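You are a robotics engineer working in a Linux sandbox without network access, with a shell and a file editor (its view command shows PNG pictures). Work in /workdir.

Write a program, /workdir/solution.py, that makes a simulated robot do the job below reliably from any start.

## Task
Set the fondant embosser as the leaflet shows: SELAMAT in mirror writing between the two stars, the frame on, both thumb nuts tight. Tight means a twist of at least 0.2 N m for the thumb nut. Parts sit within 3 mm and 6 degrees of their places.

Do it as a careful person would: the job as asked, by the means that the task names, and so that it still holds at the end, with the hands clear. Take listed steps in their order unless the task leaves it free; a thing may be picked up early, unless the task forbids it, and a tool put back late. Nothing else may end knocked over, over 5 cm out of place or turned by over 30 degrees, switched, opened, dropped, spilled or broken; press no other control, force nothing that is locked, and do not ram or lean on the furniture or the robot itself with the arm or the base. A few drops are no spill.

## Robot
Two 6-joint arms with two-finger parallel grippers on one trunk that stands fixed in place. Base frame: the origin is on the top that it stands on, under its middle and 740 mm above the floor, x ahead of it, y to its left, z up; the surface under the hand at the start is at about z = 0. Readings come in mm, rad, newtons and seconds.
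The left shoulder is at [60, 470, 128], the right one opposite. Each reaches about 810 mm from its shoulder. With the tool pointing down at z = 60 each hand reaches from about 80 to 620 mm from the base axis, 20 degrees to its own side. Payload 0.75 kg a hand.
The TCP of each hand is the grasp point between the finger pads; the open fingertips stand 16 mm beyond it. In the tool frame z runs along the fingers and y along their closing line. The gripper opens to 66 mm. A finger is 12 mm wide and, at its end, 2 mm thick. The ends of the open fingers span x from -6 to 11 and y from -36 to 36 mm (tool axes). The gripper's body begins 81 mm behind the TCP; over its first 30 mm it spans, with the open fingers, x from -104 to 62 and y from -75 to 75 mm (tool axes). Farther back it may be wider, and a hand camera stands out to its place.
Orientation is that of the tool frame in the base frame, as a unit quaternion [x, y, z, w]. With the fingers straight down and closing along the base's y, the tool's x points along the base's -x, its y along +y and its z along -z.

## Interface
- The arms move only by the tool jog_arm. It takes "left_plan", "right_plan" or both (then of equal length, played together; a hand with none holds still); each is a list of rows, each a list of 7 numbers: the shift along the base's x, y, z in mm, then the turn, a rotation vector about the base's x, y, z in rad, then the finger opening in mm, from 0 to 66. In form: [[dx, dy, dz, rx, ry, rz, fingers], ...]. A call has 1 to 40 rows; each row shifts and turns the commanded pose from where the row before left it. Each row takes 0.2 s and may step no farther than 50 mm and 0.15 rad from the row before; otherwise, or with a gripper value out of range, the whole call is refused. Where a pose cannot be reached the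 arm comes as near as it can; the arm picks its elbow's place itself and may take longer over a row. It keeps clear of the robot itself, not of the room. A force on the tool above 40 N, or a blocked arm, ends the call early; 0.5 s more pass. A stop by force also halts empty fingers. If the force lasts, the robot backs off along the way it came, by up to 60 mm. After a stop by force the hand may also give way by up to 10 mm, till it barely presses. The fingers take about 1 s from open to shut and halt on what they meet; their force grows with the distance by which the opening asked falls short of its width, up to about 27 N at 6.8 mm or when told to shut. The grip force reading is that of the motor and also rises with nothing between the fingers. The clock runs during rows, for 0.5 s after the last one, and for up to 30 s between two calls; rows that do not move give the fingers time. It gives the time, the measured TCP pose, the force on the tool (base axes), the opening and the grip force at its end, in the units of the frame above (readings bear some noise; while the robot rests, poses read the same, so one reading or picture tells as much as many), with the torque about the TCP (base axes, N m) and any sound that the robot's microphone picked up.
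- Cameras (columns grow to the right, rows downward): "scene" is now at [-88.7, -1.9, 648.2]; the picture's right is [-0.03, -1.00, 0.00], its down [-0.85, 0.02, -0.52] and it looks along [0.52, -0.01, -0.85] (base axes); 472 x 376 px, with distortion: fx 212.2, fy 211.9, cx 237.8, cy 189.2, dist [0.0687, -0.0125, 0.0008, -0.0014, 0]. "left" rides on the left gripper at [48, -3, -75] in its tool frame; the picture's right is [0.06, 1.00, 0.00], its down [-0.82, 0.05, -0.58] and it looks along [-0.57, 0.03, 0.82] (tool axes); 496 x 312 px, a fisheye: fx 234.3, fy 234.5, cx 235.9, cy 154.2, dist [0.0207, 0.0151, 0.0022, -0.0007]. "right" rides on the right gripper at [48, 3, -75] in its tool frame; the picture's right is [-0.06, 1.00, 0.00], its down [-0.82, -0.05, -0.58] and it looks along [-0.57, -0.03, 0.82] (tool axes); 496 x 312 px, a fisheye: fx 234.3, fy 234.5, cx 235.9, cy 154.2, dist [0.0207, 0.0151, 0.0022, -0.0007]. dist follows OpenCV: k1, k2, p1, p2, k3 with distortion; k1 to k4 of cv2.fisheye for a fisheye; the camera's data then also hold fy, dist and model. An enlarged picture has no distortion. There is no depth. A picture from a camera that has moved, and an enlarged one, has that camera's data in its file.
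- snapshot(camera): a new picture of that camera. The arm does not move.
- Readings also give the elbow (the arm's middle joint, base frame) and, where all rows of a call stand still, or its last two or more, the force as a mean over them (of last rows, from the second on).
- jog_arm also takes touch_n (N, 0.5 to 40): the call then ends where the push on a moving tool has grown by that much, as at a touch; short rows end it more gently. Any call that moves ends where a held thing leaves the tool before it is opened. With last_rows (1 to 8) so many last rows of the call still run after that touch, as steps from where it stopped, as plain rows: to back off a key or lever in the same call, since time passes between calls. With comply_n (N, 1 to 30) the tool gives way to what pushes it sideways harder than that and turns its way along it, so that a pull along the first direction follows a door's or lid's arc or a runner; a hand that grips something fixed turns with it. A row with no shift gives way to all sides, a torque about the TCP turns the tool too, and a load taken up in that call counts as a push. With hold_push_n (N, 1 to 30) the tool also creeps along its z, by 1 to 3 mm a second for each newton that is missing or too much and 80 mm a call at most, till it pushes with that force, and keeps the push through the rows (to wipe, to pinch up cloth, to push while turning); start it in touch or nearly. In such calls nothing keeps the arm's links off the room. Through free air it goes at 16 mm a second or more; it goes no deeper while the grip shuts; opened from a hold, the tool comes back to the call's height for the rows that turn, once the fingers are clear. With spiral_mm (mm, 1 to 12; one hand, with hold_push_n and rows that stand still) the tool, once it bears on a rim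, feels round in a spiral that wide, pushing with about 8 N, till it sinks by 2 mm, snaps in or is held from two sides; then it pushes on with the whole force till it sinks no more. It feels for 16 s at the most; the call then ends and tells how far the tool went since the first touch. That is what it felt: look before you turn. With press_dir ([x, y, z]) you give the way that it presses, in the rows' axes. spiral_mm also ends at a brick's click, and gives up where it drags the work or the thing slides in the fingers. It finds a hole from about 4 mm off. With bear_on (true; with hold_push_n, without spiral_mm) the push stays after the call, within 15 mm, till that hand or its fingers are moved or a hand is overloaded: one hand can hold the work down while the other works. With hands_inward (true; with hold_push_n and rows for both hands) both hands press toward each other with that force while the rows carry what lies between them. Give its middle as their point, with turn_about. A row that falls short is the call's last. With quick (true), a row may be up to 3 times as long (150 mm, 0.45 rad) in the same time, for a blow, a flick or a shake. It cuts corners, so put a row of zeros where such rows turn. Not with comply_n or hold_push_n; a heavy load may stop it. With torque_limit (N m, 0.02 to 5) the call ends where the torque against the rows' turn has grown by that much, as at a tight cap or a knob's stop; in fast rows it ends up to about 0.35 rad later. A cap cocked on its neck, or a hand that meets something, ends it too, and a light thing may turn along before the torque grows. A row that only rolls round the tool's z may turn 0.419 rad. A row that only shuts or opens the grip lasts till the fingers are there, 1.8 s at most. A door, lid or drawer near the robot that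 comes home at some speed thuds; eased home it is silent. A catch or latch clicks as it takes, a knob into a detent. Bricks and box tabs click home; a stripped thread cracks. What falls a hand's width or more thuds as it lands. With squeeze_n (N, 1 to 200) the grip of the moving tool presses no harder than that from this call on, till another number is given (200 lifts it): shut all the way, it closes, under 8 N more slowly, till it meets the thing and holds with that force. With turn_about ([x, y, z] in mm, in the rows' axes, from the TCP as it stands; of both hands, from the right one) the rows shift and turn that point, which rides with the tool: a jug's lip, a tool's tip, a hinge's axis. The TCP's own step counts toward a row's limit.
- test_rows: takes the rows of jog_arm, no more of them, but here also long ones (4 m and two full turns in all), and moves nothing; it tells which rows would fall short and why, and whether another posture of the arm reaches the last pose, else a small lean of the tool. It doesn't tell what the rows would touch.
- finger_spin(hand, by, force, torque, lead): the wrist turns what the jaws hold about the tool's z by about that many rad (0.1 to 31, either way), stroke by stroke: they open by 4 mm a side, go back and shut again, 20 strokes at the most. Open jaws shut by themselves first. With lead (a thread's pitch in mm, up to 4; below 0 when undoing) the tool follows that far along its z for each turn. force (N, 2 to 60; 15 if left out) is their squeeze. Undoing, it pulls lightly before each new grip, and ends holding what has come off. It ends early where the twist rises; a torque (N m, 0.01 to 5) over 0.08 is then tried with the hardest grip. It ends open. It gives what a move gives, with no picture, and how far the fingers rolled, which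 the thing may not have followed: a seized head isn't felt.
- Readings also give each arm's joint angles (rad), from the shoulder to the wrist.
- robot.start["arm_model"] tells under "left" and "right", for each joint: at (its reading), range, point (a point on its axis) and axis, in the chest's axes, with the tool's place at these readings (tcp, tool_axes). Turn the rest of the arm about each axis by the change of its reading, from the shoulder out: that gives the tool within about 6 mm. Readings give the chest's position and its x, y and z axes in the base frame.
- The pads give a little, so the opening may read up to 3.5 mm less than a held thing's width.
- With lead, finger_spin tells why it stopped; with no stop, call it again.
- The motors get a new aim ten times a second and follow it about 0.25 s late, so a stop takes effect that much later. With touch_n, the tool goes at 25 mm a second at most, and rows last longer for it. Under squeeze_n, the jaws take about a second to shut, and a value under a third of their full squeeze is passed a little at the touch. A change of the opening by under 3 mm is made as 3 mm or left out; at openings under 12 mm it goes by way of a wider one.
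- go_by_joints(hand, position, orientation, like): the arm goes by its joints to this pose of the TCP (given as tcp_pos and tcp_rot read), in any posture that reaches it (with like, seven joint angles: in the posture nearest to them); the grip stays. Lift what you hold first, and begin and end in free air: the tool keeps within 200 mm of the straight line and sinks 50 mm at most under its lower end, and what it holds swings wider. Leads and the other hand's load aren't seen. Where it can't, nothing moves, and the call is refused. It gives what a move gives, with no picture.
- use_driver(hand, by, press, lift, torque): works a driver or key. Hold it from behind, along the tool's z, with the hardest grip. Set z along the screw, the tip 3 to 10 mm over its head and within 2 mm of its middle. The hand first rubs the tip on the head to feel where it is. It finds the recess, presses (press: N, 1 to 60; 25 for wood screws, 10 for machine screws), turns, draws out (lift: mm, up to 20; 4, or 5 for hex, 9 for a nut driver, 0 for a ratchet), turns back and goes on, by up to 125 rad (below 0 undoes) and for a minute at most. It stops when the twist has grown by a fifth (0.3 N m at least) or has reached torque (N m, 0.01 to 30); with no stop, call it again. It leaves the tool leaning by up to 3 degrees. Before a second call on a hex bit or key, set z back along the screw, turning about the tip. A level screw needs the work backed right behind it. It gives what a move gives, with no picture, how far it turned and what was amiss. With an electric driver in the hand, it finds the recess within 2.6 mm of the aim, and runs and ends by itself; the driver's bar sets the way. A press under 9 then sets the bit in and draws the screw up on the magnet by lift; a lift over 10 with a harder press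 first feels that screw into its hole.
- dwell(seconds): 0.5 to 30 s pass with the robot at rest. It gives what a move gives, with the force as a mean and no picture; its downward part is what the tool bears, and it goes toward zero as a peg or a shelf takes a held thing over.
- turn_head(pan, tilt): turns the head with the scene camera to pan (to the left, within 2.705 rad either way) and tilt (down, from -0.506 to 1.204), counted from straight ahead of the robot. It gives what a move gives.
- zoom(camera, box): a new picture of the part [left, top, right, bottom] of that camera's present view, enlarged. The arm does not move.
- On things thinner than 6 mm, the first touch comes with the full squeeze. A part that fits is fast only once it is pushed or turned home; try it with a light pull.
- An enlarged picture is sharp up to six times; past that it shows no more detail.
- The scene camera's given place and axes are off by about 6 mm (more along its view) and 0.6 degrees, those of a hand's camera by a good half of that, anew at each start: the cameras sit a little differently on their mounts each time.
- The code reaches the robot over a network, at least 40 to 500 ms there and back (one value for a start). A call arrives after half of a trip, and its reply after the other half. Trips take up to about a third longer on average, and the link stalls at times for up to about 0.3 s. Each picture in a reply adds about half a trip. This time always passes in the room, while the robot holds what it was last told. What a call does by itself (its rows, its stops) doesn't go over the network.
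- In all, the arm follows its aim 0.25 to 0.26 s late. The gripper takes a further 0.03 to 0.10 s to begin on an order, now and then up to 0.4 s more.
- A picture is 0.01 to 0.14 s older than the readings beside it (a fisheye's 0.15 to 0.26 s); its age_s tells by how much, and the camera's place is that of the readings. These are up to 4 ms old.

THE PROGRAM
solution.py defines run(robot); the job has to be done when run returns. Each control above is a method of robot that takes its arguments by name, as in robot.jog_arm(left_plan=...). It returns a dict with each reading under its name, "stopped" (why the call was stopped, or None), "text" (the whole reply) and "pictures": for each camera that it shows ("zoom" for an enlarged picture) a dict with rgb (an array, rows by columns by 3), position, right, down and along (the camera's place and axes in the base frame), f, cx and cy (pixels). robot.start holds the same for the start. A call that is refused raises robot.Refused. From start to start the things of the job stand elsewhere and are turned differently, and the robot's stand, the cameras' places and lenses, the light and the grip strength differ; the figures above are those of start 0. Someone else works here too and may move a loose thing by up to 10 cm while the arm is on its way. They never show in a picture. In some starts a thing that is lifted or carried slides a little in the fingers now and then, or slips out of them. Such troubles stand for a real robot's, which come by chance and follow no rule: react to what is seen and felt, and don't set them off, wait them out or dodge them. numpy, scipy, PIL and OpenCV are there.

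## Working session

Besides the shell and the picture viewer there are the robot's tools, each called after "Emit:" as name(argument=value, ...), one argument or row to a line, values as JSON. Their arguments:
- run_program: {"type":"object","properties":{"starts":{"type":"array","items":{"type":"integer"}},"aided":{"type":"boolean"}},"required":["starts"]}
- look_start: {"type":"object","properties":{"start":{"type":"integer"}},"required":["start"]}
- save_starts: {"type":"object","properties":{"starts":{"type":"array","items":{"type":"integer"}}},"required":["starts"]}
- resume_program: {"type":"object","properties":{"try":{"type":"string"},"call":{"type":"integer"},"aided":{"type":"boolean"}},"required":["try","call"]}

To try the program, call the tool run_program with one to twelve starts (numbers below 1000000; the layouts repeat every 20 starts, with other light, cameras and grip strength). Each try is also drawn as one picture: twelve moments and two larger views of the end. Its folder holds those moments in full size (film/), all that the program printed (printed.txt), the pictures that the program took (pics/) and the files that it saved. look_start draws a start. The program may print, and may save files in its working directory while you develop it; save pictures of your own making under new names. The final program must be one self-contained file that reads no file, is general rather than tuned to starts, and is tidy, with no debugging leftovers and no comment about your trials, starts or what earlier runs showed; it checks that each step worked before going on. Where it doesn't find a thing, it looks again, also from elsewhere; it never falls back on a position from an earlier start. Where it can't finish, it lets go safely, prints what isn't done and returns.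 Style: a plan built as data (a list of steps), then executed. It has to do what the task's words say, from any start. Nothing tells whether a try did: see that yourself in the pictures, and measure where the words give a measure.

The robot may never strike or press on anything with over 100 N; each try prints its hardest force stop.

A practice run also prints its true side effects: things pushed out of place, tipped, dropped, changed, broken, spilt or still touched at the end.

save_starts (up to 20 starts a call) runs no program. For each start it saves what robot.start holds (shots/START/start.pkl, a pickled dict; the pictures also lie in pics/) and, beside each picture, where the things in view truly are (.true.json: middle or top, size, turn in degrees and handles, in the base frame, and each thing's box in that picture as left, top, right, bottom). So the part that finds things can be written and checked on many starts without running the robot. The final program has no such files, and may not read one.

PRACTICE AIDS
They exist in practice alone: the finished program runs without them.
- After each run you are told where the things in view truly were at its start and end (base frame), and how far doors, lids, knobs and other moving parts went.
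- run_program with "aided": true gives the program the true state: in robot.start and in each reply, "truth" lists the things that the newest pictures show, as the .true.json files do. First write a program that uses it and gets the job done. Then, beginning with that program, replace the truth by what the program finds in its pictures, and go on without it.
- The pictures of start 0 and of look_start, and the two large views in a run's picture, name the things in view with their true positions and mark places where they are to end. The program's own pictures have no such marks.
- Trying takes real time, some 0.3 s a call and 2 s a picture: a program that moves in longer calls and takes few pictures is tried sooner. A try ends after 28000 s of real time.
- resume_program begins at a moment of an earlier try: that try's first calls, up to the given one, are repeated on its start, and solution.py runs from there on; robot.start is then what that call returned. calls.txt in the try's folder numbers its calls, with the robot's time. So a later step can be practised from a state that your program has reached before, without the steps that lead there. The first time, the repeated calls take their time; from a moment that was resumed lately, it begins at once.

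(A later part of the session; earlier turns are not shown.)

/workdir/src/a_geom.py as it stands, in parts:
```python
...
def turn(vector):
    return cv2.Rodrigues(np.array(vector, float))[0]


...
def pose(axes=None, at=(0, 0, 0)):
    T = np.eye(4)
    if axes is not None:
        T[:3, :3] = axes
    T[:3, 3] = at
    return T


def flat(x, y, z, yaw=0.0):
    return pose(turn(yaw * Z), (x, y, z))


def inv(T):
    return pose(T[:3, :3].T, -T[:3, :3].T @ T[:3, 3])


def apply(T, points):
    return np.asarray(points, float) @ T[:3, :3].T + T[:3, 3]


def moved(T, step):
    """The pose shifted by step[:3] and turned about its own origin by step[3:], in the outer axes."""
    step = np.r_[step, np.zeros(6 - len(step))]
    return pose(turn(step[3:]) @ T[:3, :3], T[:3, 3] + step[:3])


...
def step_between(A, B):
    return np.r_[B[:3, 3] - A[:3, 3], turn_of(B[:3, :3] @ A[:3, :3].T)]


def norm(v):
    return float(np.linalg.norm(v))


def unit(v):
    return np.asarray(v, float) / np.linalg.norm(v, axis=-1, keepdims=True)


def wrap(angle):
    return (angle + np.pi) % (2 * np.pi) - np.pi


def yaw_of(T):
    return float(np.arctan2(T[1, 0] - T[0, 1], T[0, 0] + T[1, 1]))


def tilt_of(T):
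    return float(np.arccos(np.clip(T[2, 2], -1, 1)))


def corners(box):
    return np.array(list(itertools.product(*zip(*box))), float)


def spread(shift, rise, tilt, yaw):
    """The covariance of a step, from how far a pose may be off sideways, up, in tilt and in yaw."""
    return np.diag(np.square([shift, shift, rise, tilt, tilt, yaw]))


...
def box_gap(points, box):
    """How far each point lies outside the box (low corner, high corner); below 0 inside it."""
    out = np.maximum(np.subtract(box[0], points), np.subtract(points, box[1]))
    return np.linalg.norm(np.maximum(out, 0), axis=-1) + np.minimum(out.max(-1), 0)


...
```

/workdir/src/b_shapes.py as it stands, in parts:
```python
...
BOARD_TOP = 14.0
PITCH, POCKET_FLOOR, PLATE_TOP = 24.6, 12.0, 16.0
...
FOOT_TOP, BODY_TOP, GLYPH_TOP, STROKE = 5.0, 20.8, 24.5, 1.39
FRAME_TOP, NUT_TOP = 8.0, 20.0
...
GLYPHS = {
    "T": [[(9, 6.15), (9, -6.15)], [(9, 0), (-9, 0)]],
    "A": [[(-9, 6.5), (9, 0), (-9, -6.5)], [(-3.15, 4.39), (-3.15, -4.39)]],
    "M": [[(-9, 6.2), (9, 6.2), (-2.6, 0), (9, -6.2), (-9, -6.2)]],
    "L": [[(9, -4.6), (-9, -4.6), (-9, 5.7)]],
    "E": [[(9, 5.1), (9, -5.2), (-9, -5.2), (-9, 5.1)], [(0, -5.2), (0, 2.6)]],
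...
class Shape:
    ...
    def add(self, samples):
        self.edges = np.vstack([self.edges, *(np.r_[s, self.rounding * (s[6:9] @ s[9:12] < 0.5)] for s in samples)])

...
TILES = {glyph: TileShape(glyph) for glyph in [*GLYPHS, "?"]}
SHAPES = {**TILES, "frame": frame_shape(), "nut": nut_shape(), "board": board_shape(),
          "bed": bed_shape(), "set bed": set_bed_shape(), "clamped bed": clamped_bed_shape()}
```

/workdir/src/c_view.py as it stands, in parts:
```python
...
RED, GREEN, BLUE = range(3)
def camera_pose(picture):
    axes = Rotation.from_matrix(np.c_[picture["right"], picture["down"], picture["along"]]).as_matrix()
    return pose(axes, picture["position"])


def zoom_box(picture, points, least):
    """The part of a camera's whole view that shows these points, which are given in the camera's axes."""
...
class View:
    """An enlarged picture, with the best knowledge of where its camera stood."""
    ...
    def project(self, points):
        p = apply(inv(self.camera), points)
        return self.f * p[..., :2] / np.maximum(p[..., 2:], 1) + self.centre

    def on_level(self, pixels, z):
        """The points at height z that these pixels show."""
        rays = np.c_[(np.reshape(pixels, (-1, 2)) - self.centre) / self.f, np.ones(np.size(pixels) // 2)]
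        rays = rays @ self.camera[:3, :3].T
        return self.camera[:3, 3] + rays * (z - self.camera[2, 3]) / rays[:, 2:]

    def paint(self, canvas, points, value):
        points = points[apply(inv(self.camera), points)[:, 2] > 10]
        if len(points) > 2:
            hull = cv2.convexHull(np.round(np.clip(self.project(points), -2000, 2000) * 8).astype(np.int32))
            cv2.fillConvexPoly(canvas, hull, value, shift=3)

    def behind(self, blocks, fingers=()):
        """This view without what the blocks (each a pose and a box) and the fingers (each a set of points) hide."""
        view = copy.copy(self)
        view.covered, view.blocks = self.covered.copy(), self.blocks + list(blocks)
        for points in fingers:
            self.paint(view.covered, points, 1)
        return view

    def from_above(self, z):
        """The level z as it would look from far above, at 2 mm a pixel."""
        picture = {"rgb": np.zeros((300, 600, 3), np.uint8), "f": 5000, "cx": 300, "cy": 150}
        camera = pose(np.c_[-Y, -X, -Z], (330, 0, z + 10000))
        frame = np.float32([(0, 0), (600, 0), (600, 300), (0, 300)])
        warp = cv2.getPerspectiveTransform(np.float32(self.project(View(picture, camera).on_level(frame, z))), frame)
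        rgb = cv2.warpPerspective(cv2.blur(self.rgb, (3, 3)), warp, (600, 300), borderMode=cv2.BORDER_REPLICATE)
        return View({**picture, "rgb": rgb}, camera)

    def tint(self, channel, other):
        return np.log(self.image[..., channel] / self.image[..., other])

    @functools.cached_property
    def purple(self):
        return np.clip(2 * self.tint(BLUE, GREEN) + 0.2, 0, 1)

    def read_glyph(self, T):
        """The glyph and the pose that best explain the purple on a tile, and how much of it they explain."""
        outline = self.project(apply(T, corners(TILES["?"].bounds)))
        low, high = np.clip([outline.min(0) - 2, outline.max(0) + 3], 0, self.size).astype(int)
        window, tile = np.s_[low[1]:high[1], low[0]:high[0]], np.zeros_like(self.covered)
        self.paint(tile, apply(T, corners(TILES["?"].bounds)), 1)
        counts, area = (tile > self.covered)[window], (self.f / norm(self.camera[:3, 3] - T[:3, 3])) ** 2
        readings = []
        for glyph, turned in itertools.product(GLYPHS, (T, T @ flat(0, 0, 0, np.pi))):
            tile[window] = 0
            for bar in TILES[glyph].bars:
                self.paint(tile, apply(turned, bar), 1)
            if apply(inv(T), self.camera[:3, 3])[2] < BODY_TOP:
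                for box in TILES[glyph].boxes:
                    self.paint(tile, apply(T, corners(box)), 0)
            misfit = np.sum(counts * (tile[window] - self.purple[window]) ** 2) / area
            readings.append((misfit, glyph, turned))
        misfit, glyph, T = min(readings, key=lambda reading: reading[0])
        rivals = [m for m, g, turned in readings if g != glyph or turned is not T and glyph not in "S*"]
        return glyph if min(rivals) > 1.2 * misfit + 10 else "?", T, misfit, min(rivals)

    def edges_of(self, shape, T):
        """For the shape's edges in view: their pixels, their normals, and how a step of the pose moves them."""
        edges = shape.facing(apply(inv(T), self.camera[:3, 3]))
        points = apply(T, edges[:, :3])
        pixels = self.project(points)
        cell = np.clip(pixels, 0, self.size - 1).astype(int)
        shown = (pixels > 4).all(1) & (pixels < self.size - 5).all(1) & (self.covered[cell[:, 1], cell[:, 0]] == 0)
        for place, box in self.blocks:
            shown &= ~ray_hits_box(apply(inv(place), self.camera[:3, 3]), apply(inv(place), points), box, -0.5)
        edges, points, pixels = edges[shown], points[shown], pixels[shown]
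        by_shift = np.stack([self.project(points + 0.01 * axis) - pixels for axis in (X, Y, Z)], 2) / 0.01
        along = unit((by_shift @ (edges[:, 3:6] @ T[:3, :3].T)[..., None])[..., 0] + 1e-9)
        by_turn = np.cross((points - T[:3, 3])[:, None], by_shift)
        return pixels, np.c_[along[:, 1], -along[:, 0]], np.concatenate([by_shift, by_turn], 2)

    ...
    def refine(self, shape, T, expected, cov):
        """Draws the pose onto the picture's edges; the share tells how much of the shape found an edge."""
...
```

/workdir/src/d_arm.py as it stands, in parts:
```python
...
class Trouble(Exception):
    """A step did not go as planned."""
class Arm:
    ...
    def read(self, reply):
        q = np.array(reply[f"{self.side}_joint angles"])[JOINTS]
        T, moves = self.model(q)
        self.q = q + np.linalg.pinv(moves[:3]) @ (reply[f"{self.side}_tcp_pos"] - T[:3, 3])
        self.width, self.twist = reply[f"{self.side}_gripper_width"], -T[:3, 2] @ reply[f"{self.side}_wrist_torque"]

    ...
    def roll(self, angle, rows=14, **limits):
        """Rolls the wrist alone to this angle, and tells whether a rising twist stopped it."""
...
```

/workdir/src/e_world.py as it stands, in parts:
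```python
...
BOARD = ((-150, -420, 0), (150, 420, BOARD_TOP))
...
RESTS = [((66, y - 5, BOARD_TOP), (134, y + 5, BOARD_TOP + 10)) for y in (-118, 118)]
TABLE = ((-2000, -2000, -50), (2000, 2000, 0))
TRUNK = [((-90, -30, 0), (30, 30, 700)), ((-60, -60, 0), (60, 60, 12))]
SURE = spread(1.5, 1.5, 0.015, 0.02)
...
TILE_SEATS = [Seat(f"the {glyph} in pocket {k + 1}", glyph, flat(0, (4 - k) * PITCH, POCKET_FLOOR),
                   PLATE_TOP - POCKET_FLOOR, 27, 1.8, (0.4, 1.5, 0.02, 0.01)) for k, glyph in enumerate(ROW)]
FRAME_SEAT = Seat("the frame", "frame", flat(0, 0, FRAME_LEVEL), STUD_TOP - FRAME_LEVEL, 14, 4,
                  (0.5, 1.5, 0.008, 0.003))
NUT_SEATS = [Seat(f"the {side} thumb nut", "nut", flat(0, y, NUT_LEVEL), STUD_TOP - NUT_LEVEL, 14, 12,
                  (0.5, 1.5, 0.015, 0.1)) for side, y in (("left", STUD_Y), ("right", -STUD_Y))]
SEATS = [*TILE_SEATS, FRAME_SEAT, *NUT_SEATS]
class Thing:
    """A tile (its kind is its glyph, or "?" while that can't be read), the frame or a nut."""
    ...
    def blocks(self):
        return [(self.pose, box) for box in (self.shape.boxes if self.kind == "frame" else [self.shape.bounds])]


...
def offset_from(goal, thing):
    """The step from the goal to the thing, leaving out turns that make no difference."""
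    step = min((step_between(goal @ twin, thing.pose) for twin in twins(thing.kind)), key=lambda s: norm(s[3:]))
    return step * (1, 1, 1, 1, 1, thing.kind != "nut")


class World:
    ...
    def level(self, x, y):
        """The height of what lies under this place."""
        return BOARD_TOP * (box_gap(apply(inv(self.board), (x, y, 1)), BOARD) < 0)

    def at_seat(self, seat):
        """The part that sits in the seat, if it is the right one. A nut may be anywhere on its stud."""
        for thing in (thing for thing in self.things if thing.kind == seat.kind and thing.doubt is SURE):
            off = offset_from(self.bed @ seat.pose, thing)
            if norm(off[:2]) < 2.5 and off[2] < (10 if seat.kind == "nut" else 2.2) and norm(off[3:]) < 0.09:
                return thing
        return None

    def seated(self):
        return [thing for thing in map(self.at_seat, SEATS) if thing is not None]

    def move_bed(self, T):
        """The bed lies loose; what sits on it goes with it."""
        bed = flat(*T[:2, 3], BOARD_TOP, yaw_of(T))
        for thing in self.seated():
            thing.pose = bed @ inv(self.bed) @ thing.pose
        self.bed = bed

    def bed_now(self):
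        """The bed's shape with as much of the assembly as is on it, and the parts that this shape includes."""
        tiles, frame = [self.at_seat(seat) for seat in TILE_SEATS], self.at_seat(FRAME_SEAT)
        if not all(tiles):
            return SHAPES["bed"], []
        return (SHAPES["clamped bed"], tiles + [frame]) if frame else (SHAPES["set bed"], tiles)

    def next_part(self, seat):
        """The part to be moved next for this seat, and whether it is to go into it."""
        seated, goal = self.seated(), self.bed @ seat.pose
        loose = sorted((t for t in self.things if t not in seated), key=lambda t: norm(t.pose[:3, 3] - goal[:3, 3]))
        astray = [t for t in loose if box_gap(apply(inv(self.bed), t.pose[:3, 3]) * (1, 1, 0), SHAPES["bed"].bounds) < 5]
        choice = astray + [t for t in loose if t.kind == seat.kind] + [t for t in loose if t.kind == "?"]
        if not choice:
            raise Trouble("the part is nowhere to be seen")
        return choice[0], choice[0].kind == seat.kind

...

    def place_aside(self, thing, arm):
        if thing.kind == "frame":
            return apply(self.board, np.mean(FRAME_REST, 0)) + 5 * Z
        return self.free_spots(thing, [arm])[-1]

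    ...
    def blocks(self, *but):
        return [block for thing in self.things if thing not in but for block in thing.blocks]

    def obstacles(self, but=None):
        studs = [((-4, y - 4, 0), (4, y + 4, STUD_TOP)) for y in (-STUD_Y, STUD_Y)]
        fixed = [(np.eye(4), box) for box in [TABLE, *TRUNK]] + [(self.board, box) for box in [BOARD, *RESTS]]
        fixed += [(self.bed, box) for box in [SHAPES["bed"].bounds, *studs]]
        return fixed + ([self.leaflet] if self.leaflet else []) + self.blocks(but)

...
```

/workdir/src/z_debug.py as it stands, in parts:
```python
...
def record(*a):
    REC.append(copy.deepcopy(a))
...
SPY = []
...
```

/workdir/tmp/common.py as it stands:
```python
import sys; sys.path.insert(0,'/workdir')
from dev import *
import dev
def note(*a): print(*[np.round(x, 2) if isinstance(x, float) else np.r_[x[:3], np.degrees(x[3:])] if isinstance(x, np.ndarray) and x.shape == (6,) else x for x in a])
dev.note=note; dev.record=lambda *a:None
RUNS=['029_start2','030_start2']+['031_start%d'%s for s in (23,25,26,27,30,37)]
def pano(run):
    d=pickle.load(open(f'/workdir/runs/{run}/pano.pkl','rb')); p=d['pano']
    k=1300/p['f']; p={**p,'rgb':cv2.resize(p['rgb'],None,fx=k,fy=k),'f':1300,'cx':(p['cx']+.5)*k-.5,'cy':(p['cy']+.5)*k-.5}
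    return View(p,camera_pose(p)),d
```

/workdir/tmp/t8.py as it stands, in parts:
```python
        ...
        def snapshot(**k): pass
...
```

View /workdir/tmp/a.png

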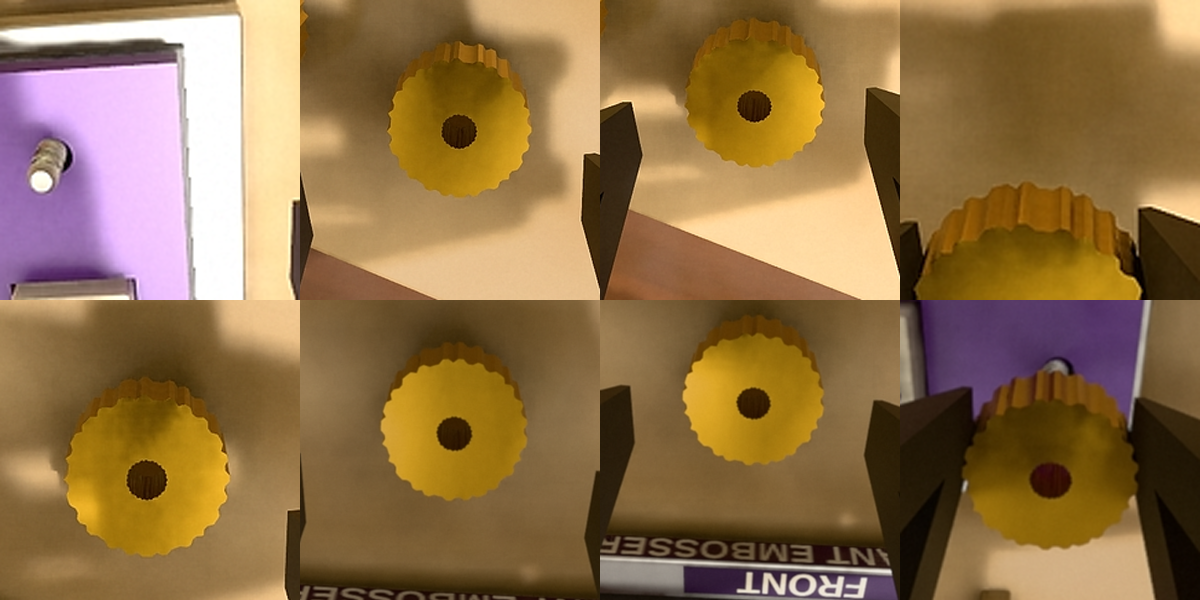

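```bash
cd /workdir/tmp && cat > s5.py <<'E'
from common import *
ims=[]
for run in RUNS[1:]:
    v,d=pano(run); top=v.from_above(30)
    c=d['first'][-2]['centre']; b=np.zeros_like(top.covered); top.paint(b,apply(flat(c[0],c[1],0),corners(BOARD)),1)
    rel=lambda m: m-np.median(m[b>0])
    br,gr,gb,bl=rel(top.tint(BLUE,RED)),rel(top.tint(GREEN,RED)),rel(top.tint(GREEN,BLUE)),rel(np.log(top.image[...,BLUE]))
    white=(br>0.15)&(gr>0.04)&(bl>-0.2); amber=gb>0.45
    im=np.zeros_like(top.rgb); im[...,1]=white*255; im[...,2]=amber*255; im[...,0]=np.clip(top.purple*2-0.6,0,1)*255
    ims.append(im)
ims.append(top.rgb[...,::-1])
cv2.imwrite('a.png',np.vstack([np.hstack(ims[k:k+2]) for k in range(0,8,2)]))
E
python3 s5.py
```

```text
(no output)
```

View /workdir/tmp/a.png

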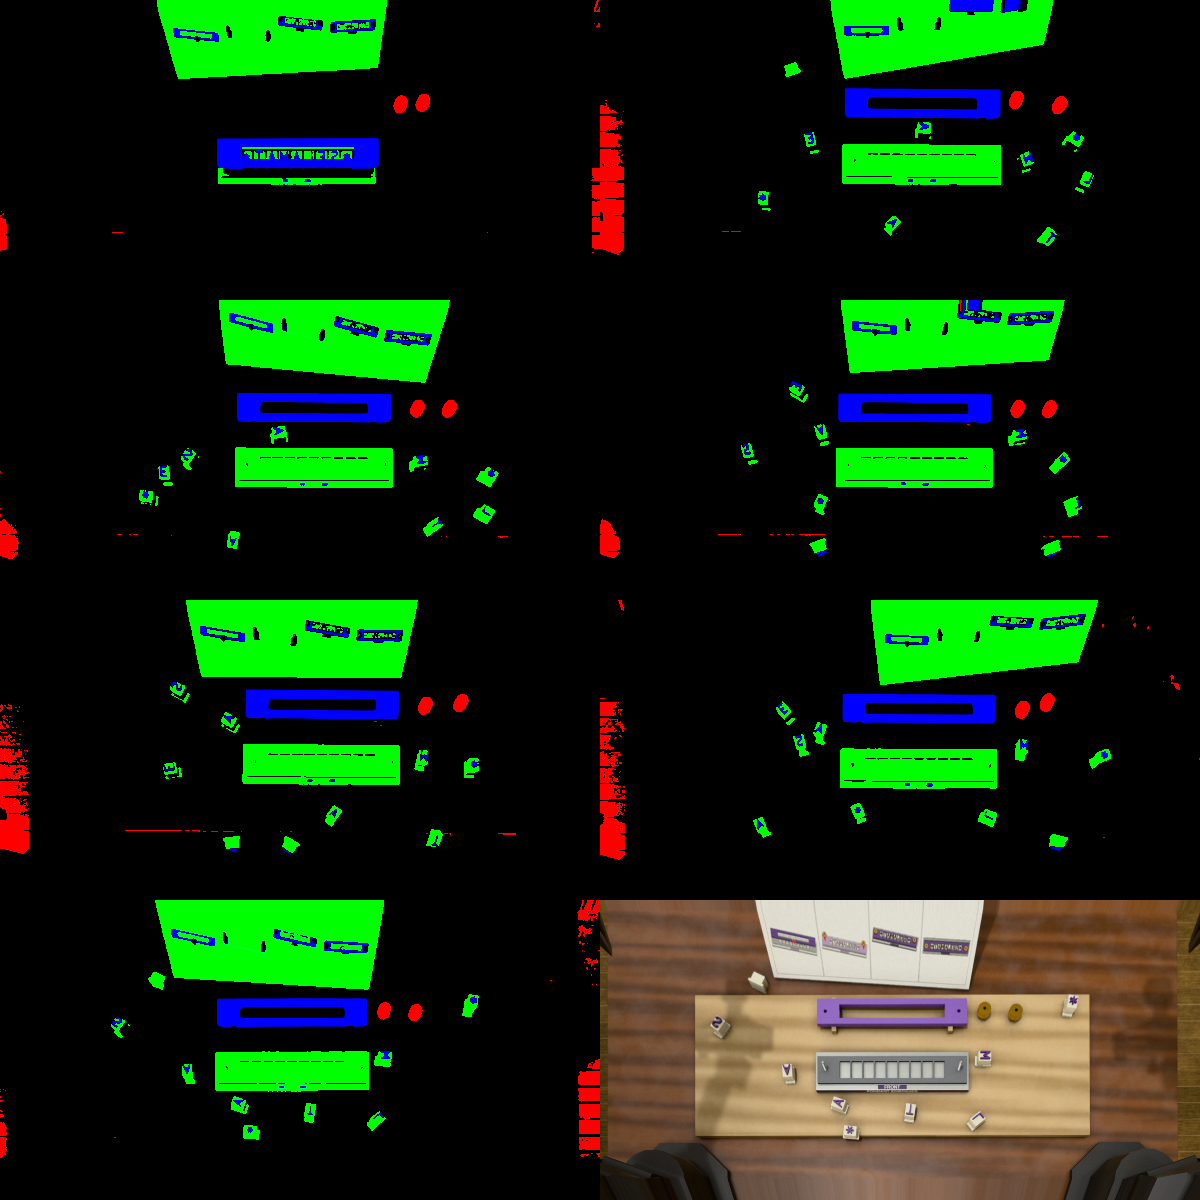

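```bash
cd /workdir && python3 - <<'E'
import re
p='src/c_view.py'; s=open(p).read()
old=s[s.index('    def from_above'):s.index('    def tint')]
new='''    def from_above(self, z):
        """The level z as it would look from far above, at 2 mm a pixel."""
        picture = {"rgb": np.zeros((300, 600, 3), np.uint8), "f": 5000, "cx": 300, "cy": 150}
        camera = pose(np.c_[-Y, -X, -Z], (330, 0, z + 10000))
        points = View(picture, camera).on_level(np.indices((600, 300)).T, z)
        grid = np.float32(self.project(points)).reshape(300, 600, 2)
        rgb = cv2.remap(cv2.blur(self.rgb, (3, 3)), grid, None, cv2.INTER_LINEAR, borderMode=cv2.BORDER_REPLICATE)
        top = View({**picture, "rgb": rgb}, camera)
        top.covered = cv2.remap(self.covered, grid, None, cv2.INTER_NEAREST, borderValue=1)
        return top

    def region(self, T, box):
        """The pixels that a box with this pose takes up."""
        canvas = np.zeros_like(self.covered)
        self.paint(canvas, apply(T, corners(box)), 1)
        return canvas > 0

'''
s=s.replace(old,new)
old=s[s.index('    def read_glyph'):s.index('    def edges_of')]
new='''    def read_glyph(self, T):
        """The glyph and the pose that best explain the purple on a tile, and the area that they leave unexplained."""
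        outline = self.project(apply(T, corners(TILES["?"].bounds)))
        low, high = np.clip([outline.min(0) - 2, outline.max(0) + 3], 0, self.size).astype(int)
        window, ink = np.s_[low[1]:high[1], low[0]:high[0]], np.zeros_like(self.covered)
        counts = self.region(T, TILES["?"].bounds)[window] > self.covered[window]
        area, readings = (norm(self.camera[:3, 3] - T[:3, 3]) / self.f) ** 2, []
        for glyph, turned in itertools.product(GLYPHS, (T, T @ flat(0, 0, 0, np.pi))):
            ink[window] = 0
            for bar in TILES[glyph].bars:
                self.paint(ink, apply(turned, bar), 1)
            if apply(inv(T), self.camera[:3, 3])[2] < BODY_TOP:
                for box in TILES[glyph].boxes:
                    self.paint(ink, apply(T, corners(box)), 0)
            readings.append((area * np.sum(counts * (ink[window] - self.purple[window]) ** 2), glyph, turned))
        misfit, glyph, T = min(readings, key=lambda reading: reading[0])
        rival = min(m for m, g, turned in readings if g != glyph or turned is not T and glyph not in "S*")
        self.rival = rival  # DBG
        return glyph if rival > 1.2 * misfit + 10 else "?", T, misfit

'''
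s=s.replace(old,new)
open(p,'w').write(s)

p='src/e_world.py'; s=open(p).read()
s=s.replace('''        return BOARD_TOP * (box_gap(apply(inv(self.board), (x, y, 1)), BOARD) < 0)
''','''        return BOARD_TOP * (box_gap(apply(inv(self.board), (x, y, 1)), BOARD) < 0) + PLATE_TOP * self.over_bed(x, y)

    def over_bed(self, x, y, margin=0):
        return box_gap(apply(inv(self.bed), (x, y, BOARD_TOP + 1)), SHAPES["bed"].bounds) < margin

    def lacking(self):
        """How many parts of each kind are yet to be found; a tile that can't be read stands for any."""
        lack = collections.Counter(seat.kind for seat in SEATS)
        lack.subtract(thing.kind for thing in self.things)
        lack["?"] += sum(lack[glyph] for glyph in GLYPHS)
        return lack
''')
s=s.replace('''        astray = [t for t in loose if box_gap(apply(inv(self.bed), t.pose[:3, 3]) * (1, 1, 0), SHAPES["bed"].bounds) < 5]
''','''        astray = [t for t in loose if self.over_bed(*t.pose[:2, 3], 5)]
''')
s=s.replace('''    def place_aside(''','''    def resting(self, shape, T, eye):
        """The pose shifted along the line of sight from the eye, to the farthest place where there is room for it."""
        shifts = np.arange(-40, 70, 0.5)[:, None] * unit(eye - T[:3, 3])
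        points = apply(T, shape.edges[::2, :3]) + shifts[:, None]
        gaps = np.min([box_gap(apply(inv(place), points), box).min(1) for place, box in self.obstacles()], 0)
        return moved(T, shifts[np.argmax(gaps > -2)] + 2.2 * unit(eye - T[:3, 3]))

    def place_aside(''')
open(p,'w').write(s)
E
cat > src/f_survey.py <<'E'
# ---------------------------------------------------------------- finding the parts

FIELD = ((80, -600, 0), (600, 600, 40))
MIDDLE = (325, 0)
SHEET = ((0, -214, -6), (1, 214, 285))
PLATE = ((-27, -155, PLATE_TOP), (27, 155, 45))

# The ways in which a part may lie, the likeliest first: its tilts and spins in degrees, and the leeway of the tilt.
STANCES = [((0,), (0,), 0.02), ((90, 180), (0,), 0.02), (range(25, 180, 28), range(0, 180, 30), 0.17)]


def largest_patch(mask):
    count, labels, stats, _ = cv2.connectedComponentsWithStats(mask.astype(np.uint8))
    return np.argwhere(labels == 1 + stats[1:, 4].argmax())[:, ::-1] if count > 1 else np.zeros((0, 2), int)


def along_sight(view, T, length):
    """The covariance of a pose whose distance from the camera may be off by this length."""
    ray = np.r_[length * unit(T[:3, 3] - view.camera[:3, 3]), 0, 0, 0]
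    return np.outer(ray, ray)


class Surveyor:
    def __init__(self, robot, world):
        self.robot, self.world, self.correction = robot, world, np.eye(4)

    def survey(self):
        """Finds everything anew with the scene camera."""
        if self.world.board is None:
            self.robot.turn_head(pan=0.0, tilt=1.0)
        self.read_scene(self.panorama())

    def read_scene(self, view):
        world = self.world
        if world.board is None:
            self.find_board(view)
        self.find_bed(view)
        self.find_leaflet(view)
        known, world.things = {seat.name: world.at_seat(seat) for seat in SEATS}, []
        for seat in (*NUT_SEATS, FRAME_SEAT, *TILE_SEATS):
            self.check_seat(view, seat, known[seat.name])
            if seat is FRAME_SEAT and world.lacking()["frame"]:
                self.find_frame(view)
        self.search(view)

    def panorama(self):
        """One large picture of the field, put together from enlarged ones."""
        lens = self.robot.snapshot(camera="scene")["pictures"]["scene"]
        points, f = apply(inv(camera_pose(lens)), corners(FIELD)), 1300
        left, top, right, bottom = zoom_box(lens, points, 0)
        outline = f * points[:, :2] / points[:, 2:]
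        origin, size = outline.min(0), np.ptp(outline, axis=0).astype(int).tolist()
        rgb = np.zeros((size[1], size[0], 3), np.uint8)
        for y in np.linspace(top, bottom - 63, 2 + (bottom - top - 64) // 58).astype(int).tolist():
            for x in np.linspace(left, right - 79, 2 + (right - left - 80) // 74).astype(int).tolist():
                part = self.robot.zoom(camera="scene", box=[x, y, x + 79, y + 63])["pictures"]["zoom"]
                scale = f / part["f"]
                warp = np.c_[scale * np.eye(2), -scale * np.array([part["cx"], part["cy"]]) - origin]
                cv2.warpAffine(part["rgb"], warp, size, rgb, cv2.INTER_LINEAR, cv2.BORDER_TRANSPARENT)
        picture = {"rgb": rgb, "f": f, "cx": -origin[0], "cy": -origin[1]}
        record("pano", {**part, **picture, "rgb": cv2.imencode(".png", rgb)[1]}, self.correction, self.world.board, self.world.bed, [(t.kind, t.pose, t.doubt is SURE) for t in self.world.things], SPY[0].truth)  # DBG
        return View(picture, self.correction @ camera_pose(lens))

    def colours(self, top):
        """What is white and what is amber, going by the colour of the board."""
        board = top.region(self.world.board, BOARD) & (top.covered == 0)
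        maps = top.tint(BLUE, RED), top.tint(GREEN, RED), np.log(top.image[..., BLUE])
        blue, green, light = (m - np.median(m[board] if board.any() else m) for m in maps)
        return (blue > 0.15) & (green > 0.04) & (light > -0.2), green - blue > 0.45

    # the large things

    def find_flat(self, view, shape, z, cov, depths=(0,)):
        """Seeks a large thing that lies at height z anywhere on the table, first as seen from above."""
        top = view.from_above(z + BOARD_TOP)
        found = [guess for yaw in np.arange(-4, 5) * 0.3
                 for guess in top.guesses(shape, flat(*MIDDLE, z, yaw), spread(70, 0.1, 1e-4, 0.12), 3)]
        fits = [top.fit(shape, T, spread(8, 0.1, 1e-4, 0.03), 2) for _, T in sorted(found, key=lambda f: -f[0])[:8]]
        starts = [moved(fit.pose, depth * view.camera[:3, 2])
                  for fit in sorted(fits, key=lambda fit: -fit.share)[:3] for depth in depths]
        return max((view.fit(shape, T, cov) for T in starts), key=lambda fit: fit.share)

    def find_board(self, view):
        """The board is known to lie level, so it also tells how the camera truly sits."""
        fit = self.find_flat(view, SHAPES["board"], 0, spread(8, 6, 0.012, 0.01), (-30, -15, 0, 15, 30))
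        note("board", fit.share, step_between(np.eye(4), fit.pose))  # DBG
        if fit.share < 0.45:
            raise Trouble("the board is nowhere to be seen")
        self.world.board = flat(*fit.pose[:2, 3], 0, yaw_of(fit.pose))
        self.correction = self.world.board @ inv(fit.pose)
        view.camera = self.correction @ view.camera

    def find_bed(self, view):
        world, (shape, parts), fit = self.world, self.world.bed_now(), None
        if world.bed is not None:
            covers = [block for thing in world.seated() if thing not in parts for block in thing.blocks]
            fit = view.behind(covers).fit(shape, world.bed, spread(4, 0.5, 0.002, 0.03))
        if fit is None or fit.share < 0.5:
            fit = self.find_flat(view, shape, BOARD_TOP, spread(3, 0.5, 0.002, 0.015))
        note("bed", fit.share, step_between(np.eye(4), fit.pose))  # DBG
        if fit.share < 0.35:
            raise Trouble("the bed is nowhere to be seen")
        world.move_bed(fit.pose)

    def find_leaflet(self, view):
        """The leaflet is the one large white thing off the board; it leans back from its lower edge."""
        top = view.from_above(4)
        white = self.colours(top)[0] & ~top.region(self.world.board, BOARD)
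        white = cv2.morphologyEx(white.astype(np.uint8), cv2.MORPH_CLOSE, np.ones((3, 3)))
        patch = largest_patch(cv2.morphologyEx(white, cv2.MORPH_OPEN, np.ones((3, 27))))
        if len(patch) > 500:
            ends = top.on_level(cv2.approxPolyDP(cv2.convexHull(patch), 3, True), 4)
            a, b = min(zip(ends, np.roll(ends, 1, 0)), key=lambda e: (e[0] + e[1])[0] - norm(e[0] - e[1]))
            self.world.leaflet = flat(*(a + b) / 2, np.arctan((a - b)[0] / (b - a)[1])) @ pose(turn(0.35 * Y))

    def find_frame(self, view):
        top, shape, fits = view.from_above(30), SHAPES["frame"], []
        leaflet = np.zeros_like(top.covered)
        if self.world.leaflet is not None:
            leaflet = view.behind([], [apply(self.world.leaflet, corners(SHEET))]).from_above(30).covered
        patch = largest_patch(cv2.erode(np.uint8(top.purple > 0.55), np.ones((3, 3))) > leaflet)
        if len(patch) < 500:
            return
        ends = view.project(top.on_level(cv2.boxPoints(cv2.minAreaRect(patch)), 30))
        for z in (4, 18, 30, 44, 58):
            ring = view.on_level(ends, z)
            length = max(np.diff(ring, axis=0), key=norm)
            T = flat(*ring.mean(0)[:2], z - FRAME_TOP / 2, np.arctan(-length[0] / (length[1] + 1e-9)))
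            fits.append(view.behind(self.world.blocks()).fit(shape, T, spread(4, 6, 0.08, 0.02)))
        fit = max(fits, key=lambda fit: fit.share)
        note("frame", fit.share, step_between(np.eye(4), fit.pose))  # DBG
        if fit.share > 0.4:
            self.world.things.append(Thing("frame", fit.pose, spread(3, 4, 0.04, 0.01)))

    # the small things

    def check_seat(self, view, seat, known):
        """A part that was seen seated from close by stays so for as long as this picture agrees."""
        world, goal = self.world, self.world.bed @ seat.pose
        doubt = spread(1, 3 if seat.kind == "nut" else 1, 0.01, 0.015)
        view = view.behind(world.covers(None))
        fit = view.fit(SHAPES[seat.kind], known.pose if known else goal, doubt, 2)
        off = offset_from(goal, Thing(seat.kind, fit.pose))
        good = fit.share > 0.5 and norm(off[:2]) < 3 and norm(off[3:]) < 0.1
        if good and seat.kind in GLYPHS:
            glyph, T, _ = view.read_glyph(fit.pose)
            good = glyph == "?" or glyph == seat.kind and (T is fit.pose or glyph in "S*")
        note("  seat", seat.kind, good, fit.share, off)  # DBG
        if good:
            world.things.append(known or Thing(seat.kind, fit.pose, 4 * doubt))

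    def search(self, view):
        """Adds the tiles and nuts that the view shows beyond those that are known."""
        world = self.world
        large = [(world.leaflet, SHEET)] * (world.leaflet is not None)
        for kind in ("nut", "?"):
            tried = np.zeros((300, 600), np.uint8)
            for _ in range(world.lacking()[kind] + 3):
                known = [apply(T, corners(np.add(box, [[-2], [2]]))) for T, box in large + world.blocks()]
                top = view.behind([], known).from_above(26)
                white, amber = self.colours(top)
                bed, plate = (view.behind([], [apply(world.bed, corners(box))]).from_above(26).covered
                              for box in (np.add(SHAPES["bed"].bounds, [[-2], [2]]), PLATE))
                mask = amber if kind == "nut" else np.where(bed, 3 * plate, 1) * (top.purple > 0.5) | white > bed
                mask = np.float32(mask * (top.covered == 0))
                heat = (cv2.GaussianBlur(mask, (0, 0), 5) - 1.2 * cv2.GaussianBlur(mask, (0, 0), 16)) * (tried == 0)
                _, peak, _, pixel = cv2.minMaxLoc(heat)
                if peak < 0.1 or world.lacking()[kind] <= 0:
                    break
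                cv2.circle(tried, pixel, 8, 1, -1)
                note("  peak", kind, peak, top.on_level(pixel, 26))  # DBG
                self.identify(view, kind, view.project(top.on_level(pixel, 26)))

    def identify(self, view, kind, pixel):
        """Tries how a tile or nut at this pixel may lie, and adds it to the world if one way fits the picture."""
        world, shape, found = self.world, SHAPES[kind], []
        view = view.behind(world.covers(None) + [(world.board, BOARD)])
        middle = view.on_level(pixel, world.level(*view.on_level(pixel, 26)[0, :2]) + 11)[0]
        for tilts, spins, leeway in STANCES:
            cov = spread(3.5, 1, leeway, max(leeway, 0.12)) + along_sight(view, pose(at=middle), 8)
            poses = [flat(*middle, yaw) @ pose(turn(np.radians(tilt) * X)) @ flat(0, 0, -11, np.radians(spin))
                     for tilt in tilts for spin in spins for yaw in np.arange(-3.14, 3.13, 0.26 + 1.5 * leeway)]
            guesses = sorted((g for T in poses for g in view.guesses(shape, T, cov, 1)), key=lambda g: -g[0])
            found += [self.examine(view, kind, T, cov) for _, T in guesses[:6 + len(guesses) // 20]]
            if found and max(score for score, _ in found) > 0.68:
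                break
        score, thing = max(found, key=lambda f: f[0], default=(0, None))
        note("  found", thing.kind if thing else None, score, len(found), thing and np.degrees(tilt_of(thing.pose)), thing and thing.dbg)  # DBG
        if score > 0.4:
            thing.pose = world.resting(thing.shape, thing.pose, view.camera[:3, 3])
            world.things.append(thing)

    def examine(self, view, kind, T, cov):
        """The part that fits best near this pose, and its score."""
        fit, misfit = view.refine(SHAPES[kind], T, T, cov), 0
        if kind != "nut":
            kind, T, misfit = view.read_glyph(fit.pose)
            kind = kind if self.world.lacking()[kind] > 0 else "?"
            fit = view.refine(SHAPES[kind], T, T, cov)
        thing = Thing(kind, fit.pose, spread(3, 3, 0.06, 0.06))
        thing.dbg = np.round([fit.share, misfit, getattr(view, "rival", 0)], 2)  # DBG
        return fit.share - misfit / 400, thing
E
python3 - <<'E'
p='/workdir/src/e_world.py'; s=open(p).read()
s=s.replace('''        return fixed + ([self.leaflet] if self.leaflet else []) + self.blocks(but)''','''        return fixed + [(self.leaflet, LEAFLET)] * (self.leaflet is not None) + self.blocks(but)''')
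s=s.replace('''TABLE = (''','''LEAFLET = ((0, -218, 0), (100, 218, 285))
TABLE = (''')
open(p,'w').write(s)
E
cat >> tmp/common.py <<'E'
def kind_of(n): return {'star tile':'*','clamp frame':'frame','thumb nut':'nut'}.get(n,n[7].upper() if n.startswith('letter') else None)
def compare(w,truth,bedtruth):
    off=w.bed[:2,3]-bedtruth['centre'][:2]; out=[]
    for t in truth:
        k=kind_of(t['name'])
        if not k: continue
        mid=lambda x: apply(x.pose,np.mean(x.shape.bounds,0))-np.r_[off,0]
        x=min(w.things,key=lambda x:norm(mid(x)-t['centre']))
        e=mid(x)-t['centre']; dy=np.degrees(wrap(yaw_of(x.pose)-np.radians(t['yaw']+90)))
        if k in('S','*','frame'): dy=(dy+90)%180-90
        if k=='nut' or t['tilt']>60: dy=0
        dt=np.degrees(tilt_of(x.pose))-t['tilt']
        bad=x.kind!=k or norm(e)>4 or abs(dy)>4 or abs(dt)>5
        if bad: out.append(f"{k}->{x.kind} e={e} dyaw={dy:.0f} tilt={t['tilt']}{dt:+.0f}")
    print('  COMPARE',len(w.things),'things;',out)
E
cat > tmp/s2.py <<'E'
from common import *
for k in map(int,sys.argv[1:]):
    run=RUNS[k]; v,d=pano(run); w=World(); S=Surveyor(None,w); t=time.time()
    print(run); S.read_scene(v); compare(w,d['truth'],d['first'][-3]); print(time.time()-t)
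E
cd tmp && python3 s2.py 2
```

```text
031_start23
board 0.81 [324.71 -43.34   0.22   0.05   0.12  -0.44]
bed 0.8 [305.58 -43.22  13.86   0.04  -0.02  -0.45]
  seat nut False 0.29 [-0.12 -0.35 -1.59  0.01 -0.03  0.  ]
  seat nut False 0.35 [-0.58  0.42 -5.22 -0.04 -0.04 -0.  ]
  seat frame False 0.39 [-3.09 -0.72 -2.02 -0.07 -0.34 -0.03]
frame 0.84 [424.59 -44.1   25.31   0.18  -0.58  -0.3 ]
  seat * False 0.34 [-0.66 -0.66 -0.45  0.19 -0.04  0.12]
  seat T False 0.33 [-0.68 -0.93 -0.49  0.21 -0.06 -0.02]
  seat A False 0.32 [ 0.6  -0.2   0.31  0.11  0.08  0.1 ]
  seat M False 0.26 [ 0.47  0.49  0.28 -0.16  0.06  0.12]
  seat A False 0.35 [ 1.4   0.53  0.89 -0.36  0.27 -0.28]
  seat L False 0.33 [-0.67  0.69 -0.49 -0.21 -0.04 -0.19]
  seat E False 0.24 [-0.24  0.57 -0.24  0.02 -0.02 -0.14]
  seat S False 0.27 [-0.57  0.44 -0.32  0.17 -0.01 -0.1 ]
  seat * False 0.28 [ 0.81  0.79  0.33 -0.04  0.07 -0.14]
  peak nut 0.58 [[ 424. -320.   26.]]
  found nut 0.81 7 0.51 [0.81 0.   0.  ]
  peak nut 0.58 [[ 436. -234.   26.]]
  found nut 0.81 7 0.22 [0.81 0.   0.  ]
  peak ? 0.55 [[ 158. -296.   26.]]
  found T 0.5926916 44 32.04 [  0.69  37.21 104.93]
  peak ? 0.51 [[496. 218.  26.]]
  found ? 0.6879653 15 89.03 [0.69 2.34 2.34]
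  peak ? 0.49 [[378. -46.  26.]]
  found A 0.6464088 44 0.75 [ 0.76 43.72 81.68]
  peak ? 0.48 [[182.  18.  26.]]
  found A 0.6001265 44 1.29 [ 0.72 45.98 89.66]
  peak ? 0.47 [[ 356. -350.   26.]]
  found * 0.6039696 44 0.55 [  0.7   39.58 123.27]
  peak ? 0.45 [[500. 108.  26.]]
  found ? 0.5919046 44 133.24 [0.6  2.71 2.71]
  peak ? 0.45 [[554. 118.  26.]]
  found ? 0.44321114 44 139.61 [ 0.52 31.5  31.5 ]
  peak ? 0.5 [[598. 126.  26.]]
  found ? 0.6559789 44 121.8 [ 0.71 23.28 23.28]
  peak ? 0.44 [[ 314. -254.   26.]]
  found M 0.53865343 44 4.45 [ 0.69 62.44 87.18]
  COMPARE 12 things; ['*->A e=[ -48.86 -256.03    0.97] dyaw=-41 tilt=0+1', 'T->T e=[-2.98  0.33  0.55] dyaw=-5 tilt=33-1', 'L->* e=[77.8  21.81  0.09] dyaw=-102 tilt=0+1', 'E->? e=[156.3   42.67 -15.36] dyaw=94 tilt=0+89', 'S->? e=[ 2.3  -1.33  0.64] dyaw=0 tilt=90-1', 'nut->nut e=[ 5.46 -4.46 -8.11] dyaw=0 tilt=0+0', 'nut->nut e=[ 4.58 -5.64 -8.09] dyaw=0 tilt=0+1']
26.301461458206177
```

```bash
cd /workdir/tmp && cat > s3.py <<'E'
from common import *
ims=[]
for k in (2,3,6,7):
    v,d=pano(RUNS[k]); w=World(); S=Surveyor(None,w); S.find_board(v); S.find_bed(v); S.find_leaflet(v)
    im=v.rgb[...,::-1].copy(); r=v.region(w.leaflet,SHEET); im[r]=im[r]*np.array([0.6,1,0.6])
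    ims.append(im[:230,700:1900])
    t=d['first'][1]['centre']; c=v.project(np.array(t)+np.r_[w.bed[:2,3]-d['first'][-3]['centre'][:2],0]).astype(int)
    win=v.tint(BLUE,GREEN)[c[1]-30:c[1]+30,c[0]-30:c[0]+30]; print(np.percentile(win,[5,25,50,75,85,90,95,98,99.5]))
cv2.imwrite('a.png',np.vstack(ims))
E
python3 s3.py
```

```text
board 0.81 [324.71 -43.34   0.22   0.05   0.12  -0.44]
bed 0.8 [305.58 -43.22  13.86   0.04  -0.02  -0.45]
[-0.34 -0.15 -0.11 -0.07 -0.01  0.23  0.53  0.61  0.65]
board 0.72 [322.4  -26.97  -7.49   0.22   0.17  -0.12]
bed 0.8 [303.34 -27.34  13.75   0.03  -0.09  -0.13]
[-0.4  -0.32 -0.16 -0.14 -0.09  0.12  0.5   0.61  0.68]
board 0.82 [322.49 -37.4   -9.88   0.18  -0.03  -0.17]
bed 0.81 [303.27 -37.49  13.74   0.03  -0.04  -0.17]
[-0.51 -0.22 -0.12 -0.11 -0.07  0.42  0.67  0.77  0.89]
board 0.81 [325.44  17.31 -23.7   -0.03   0.1    0.12]
bed 0.78 [306.66  17.1   13.65   0.01   0.02   0.08]
[-0.44 -0.3  -0.17 -0.1  -0.07  0.08  0.38  0.48  0.52]
```

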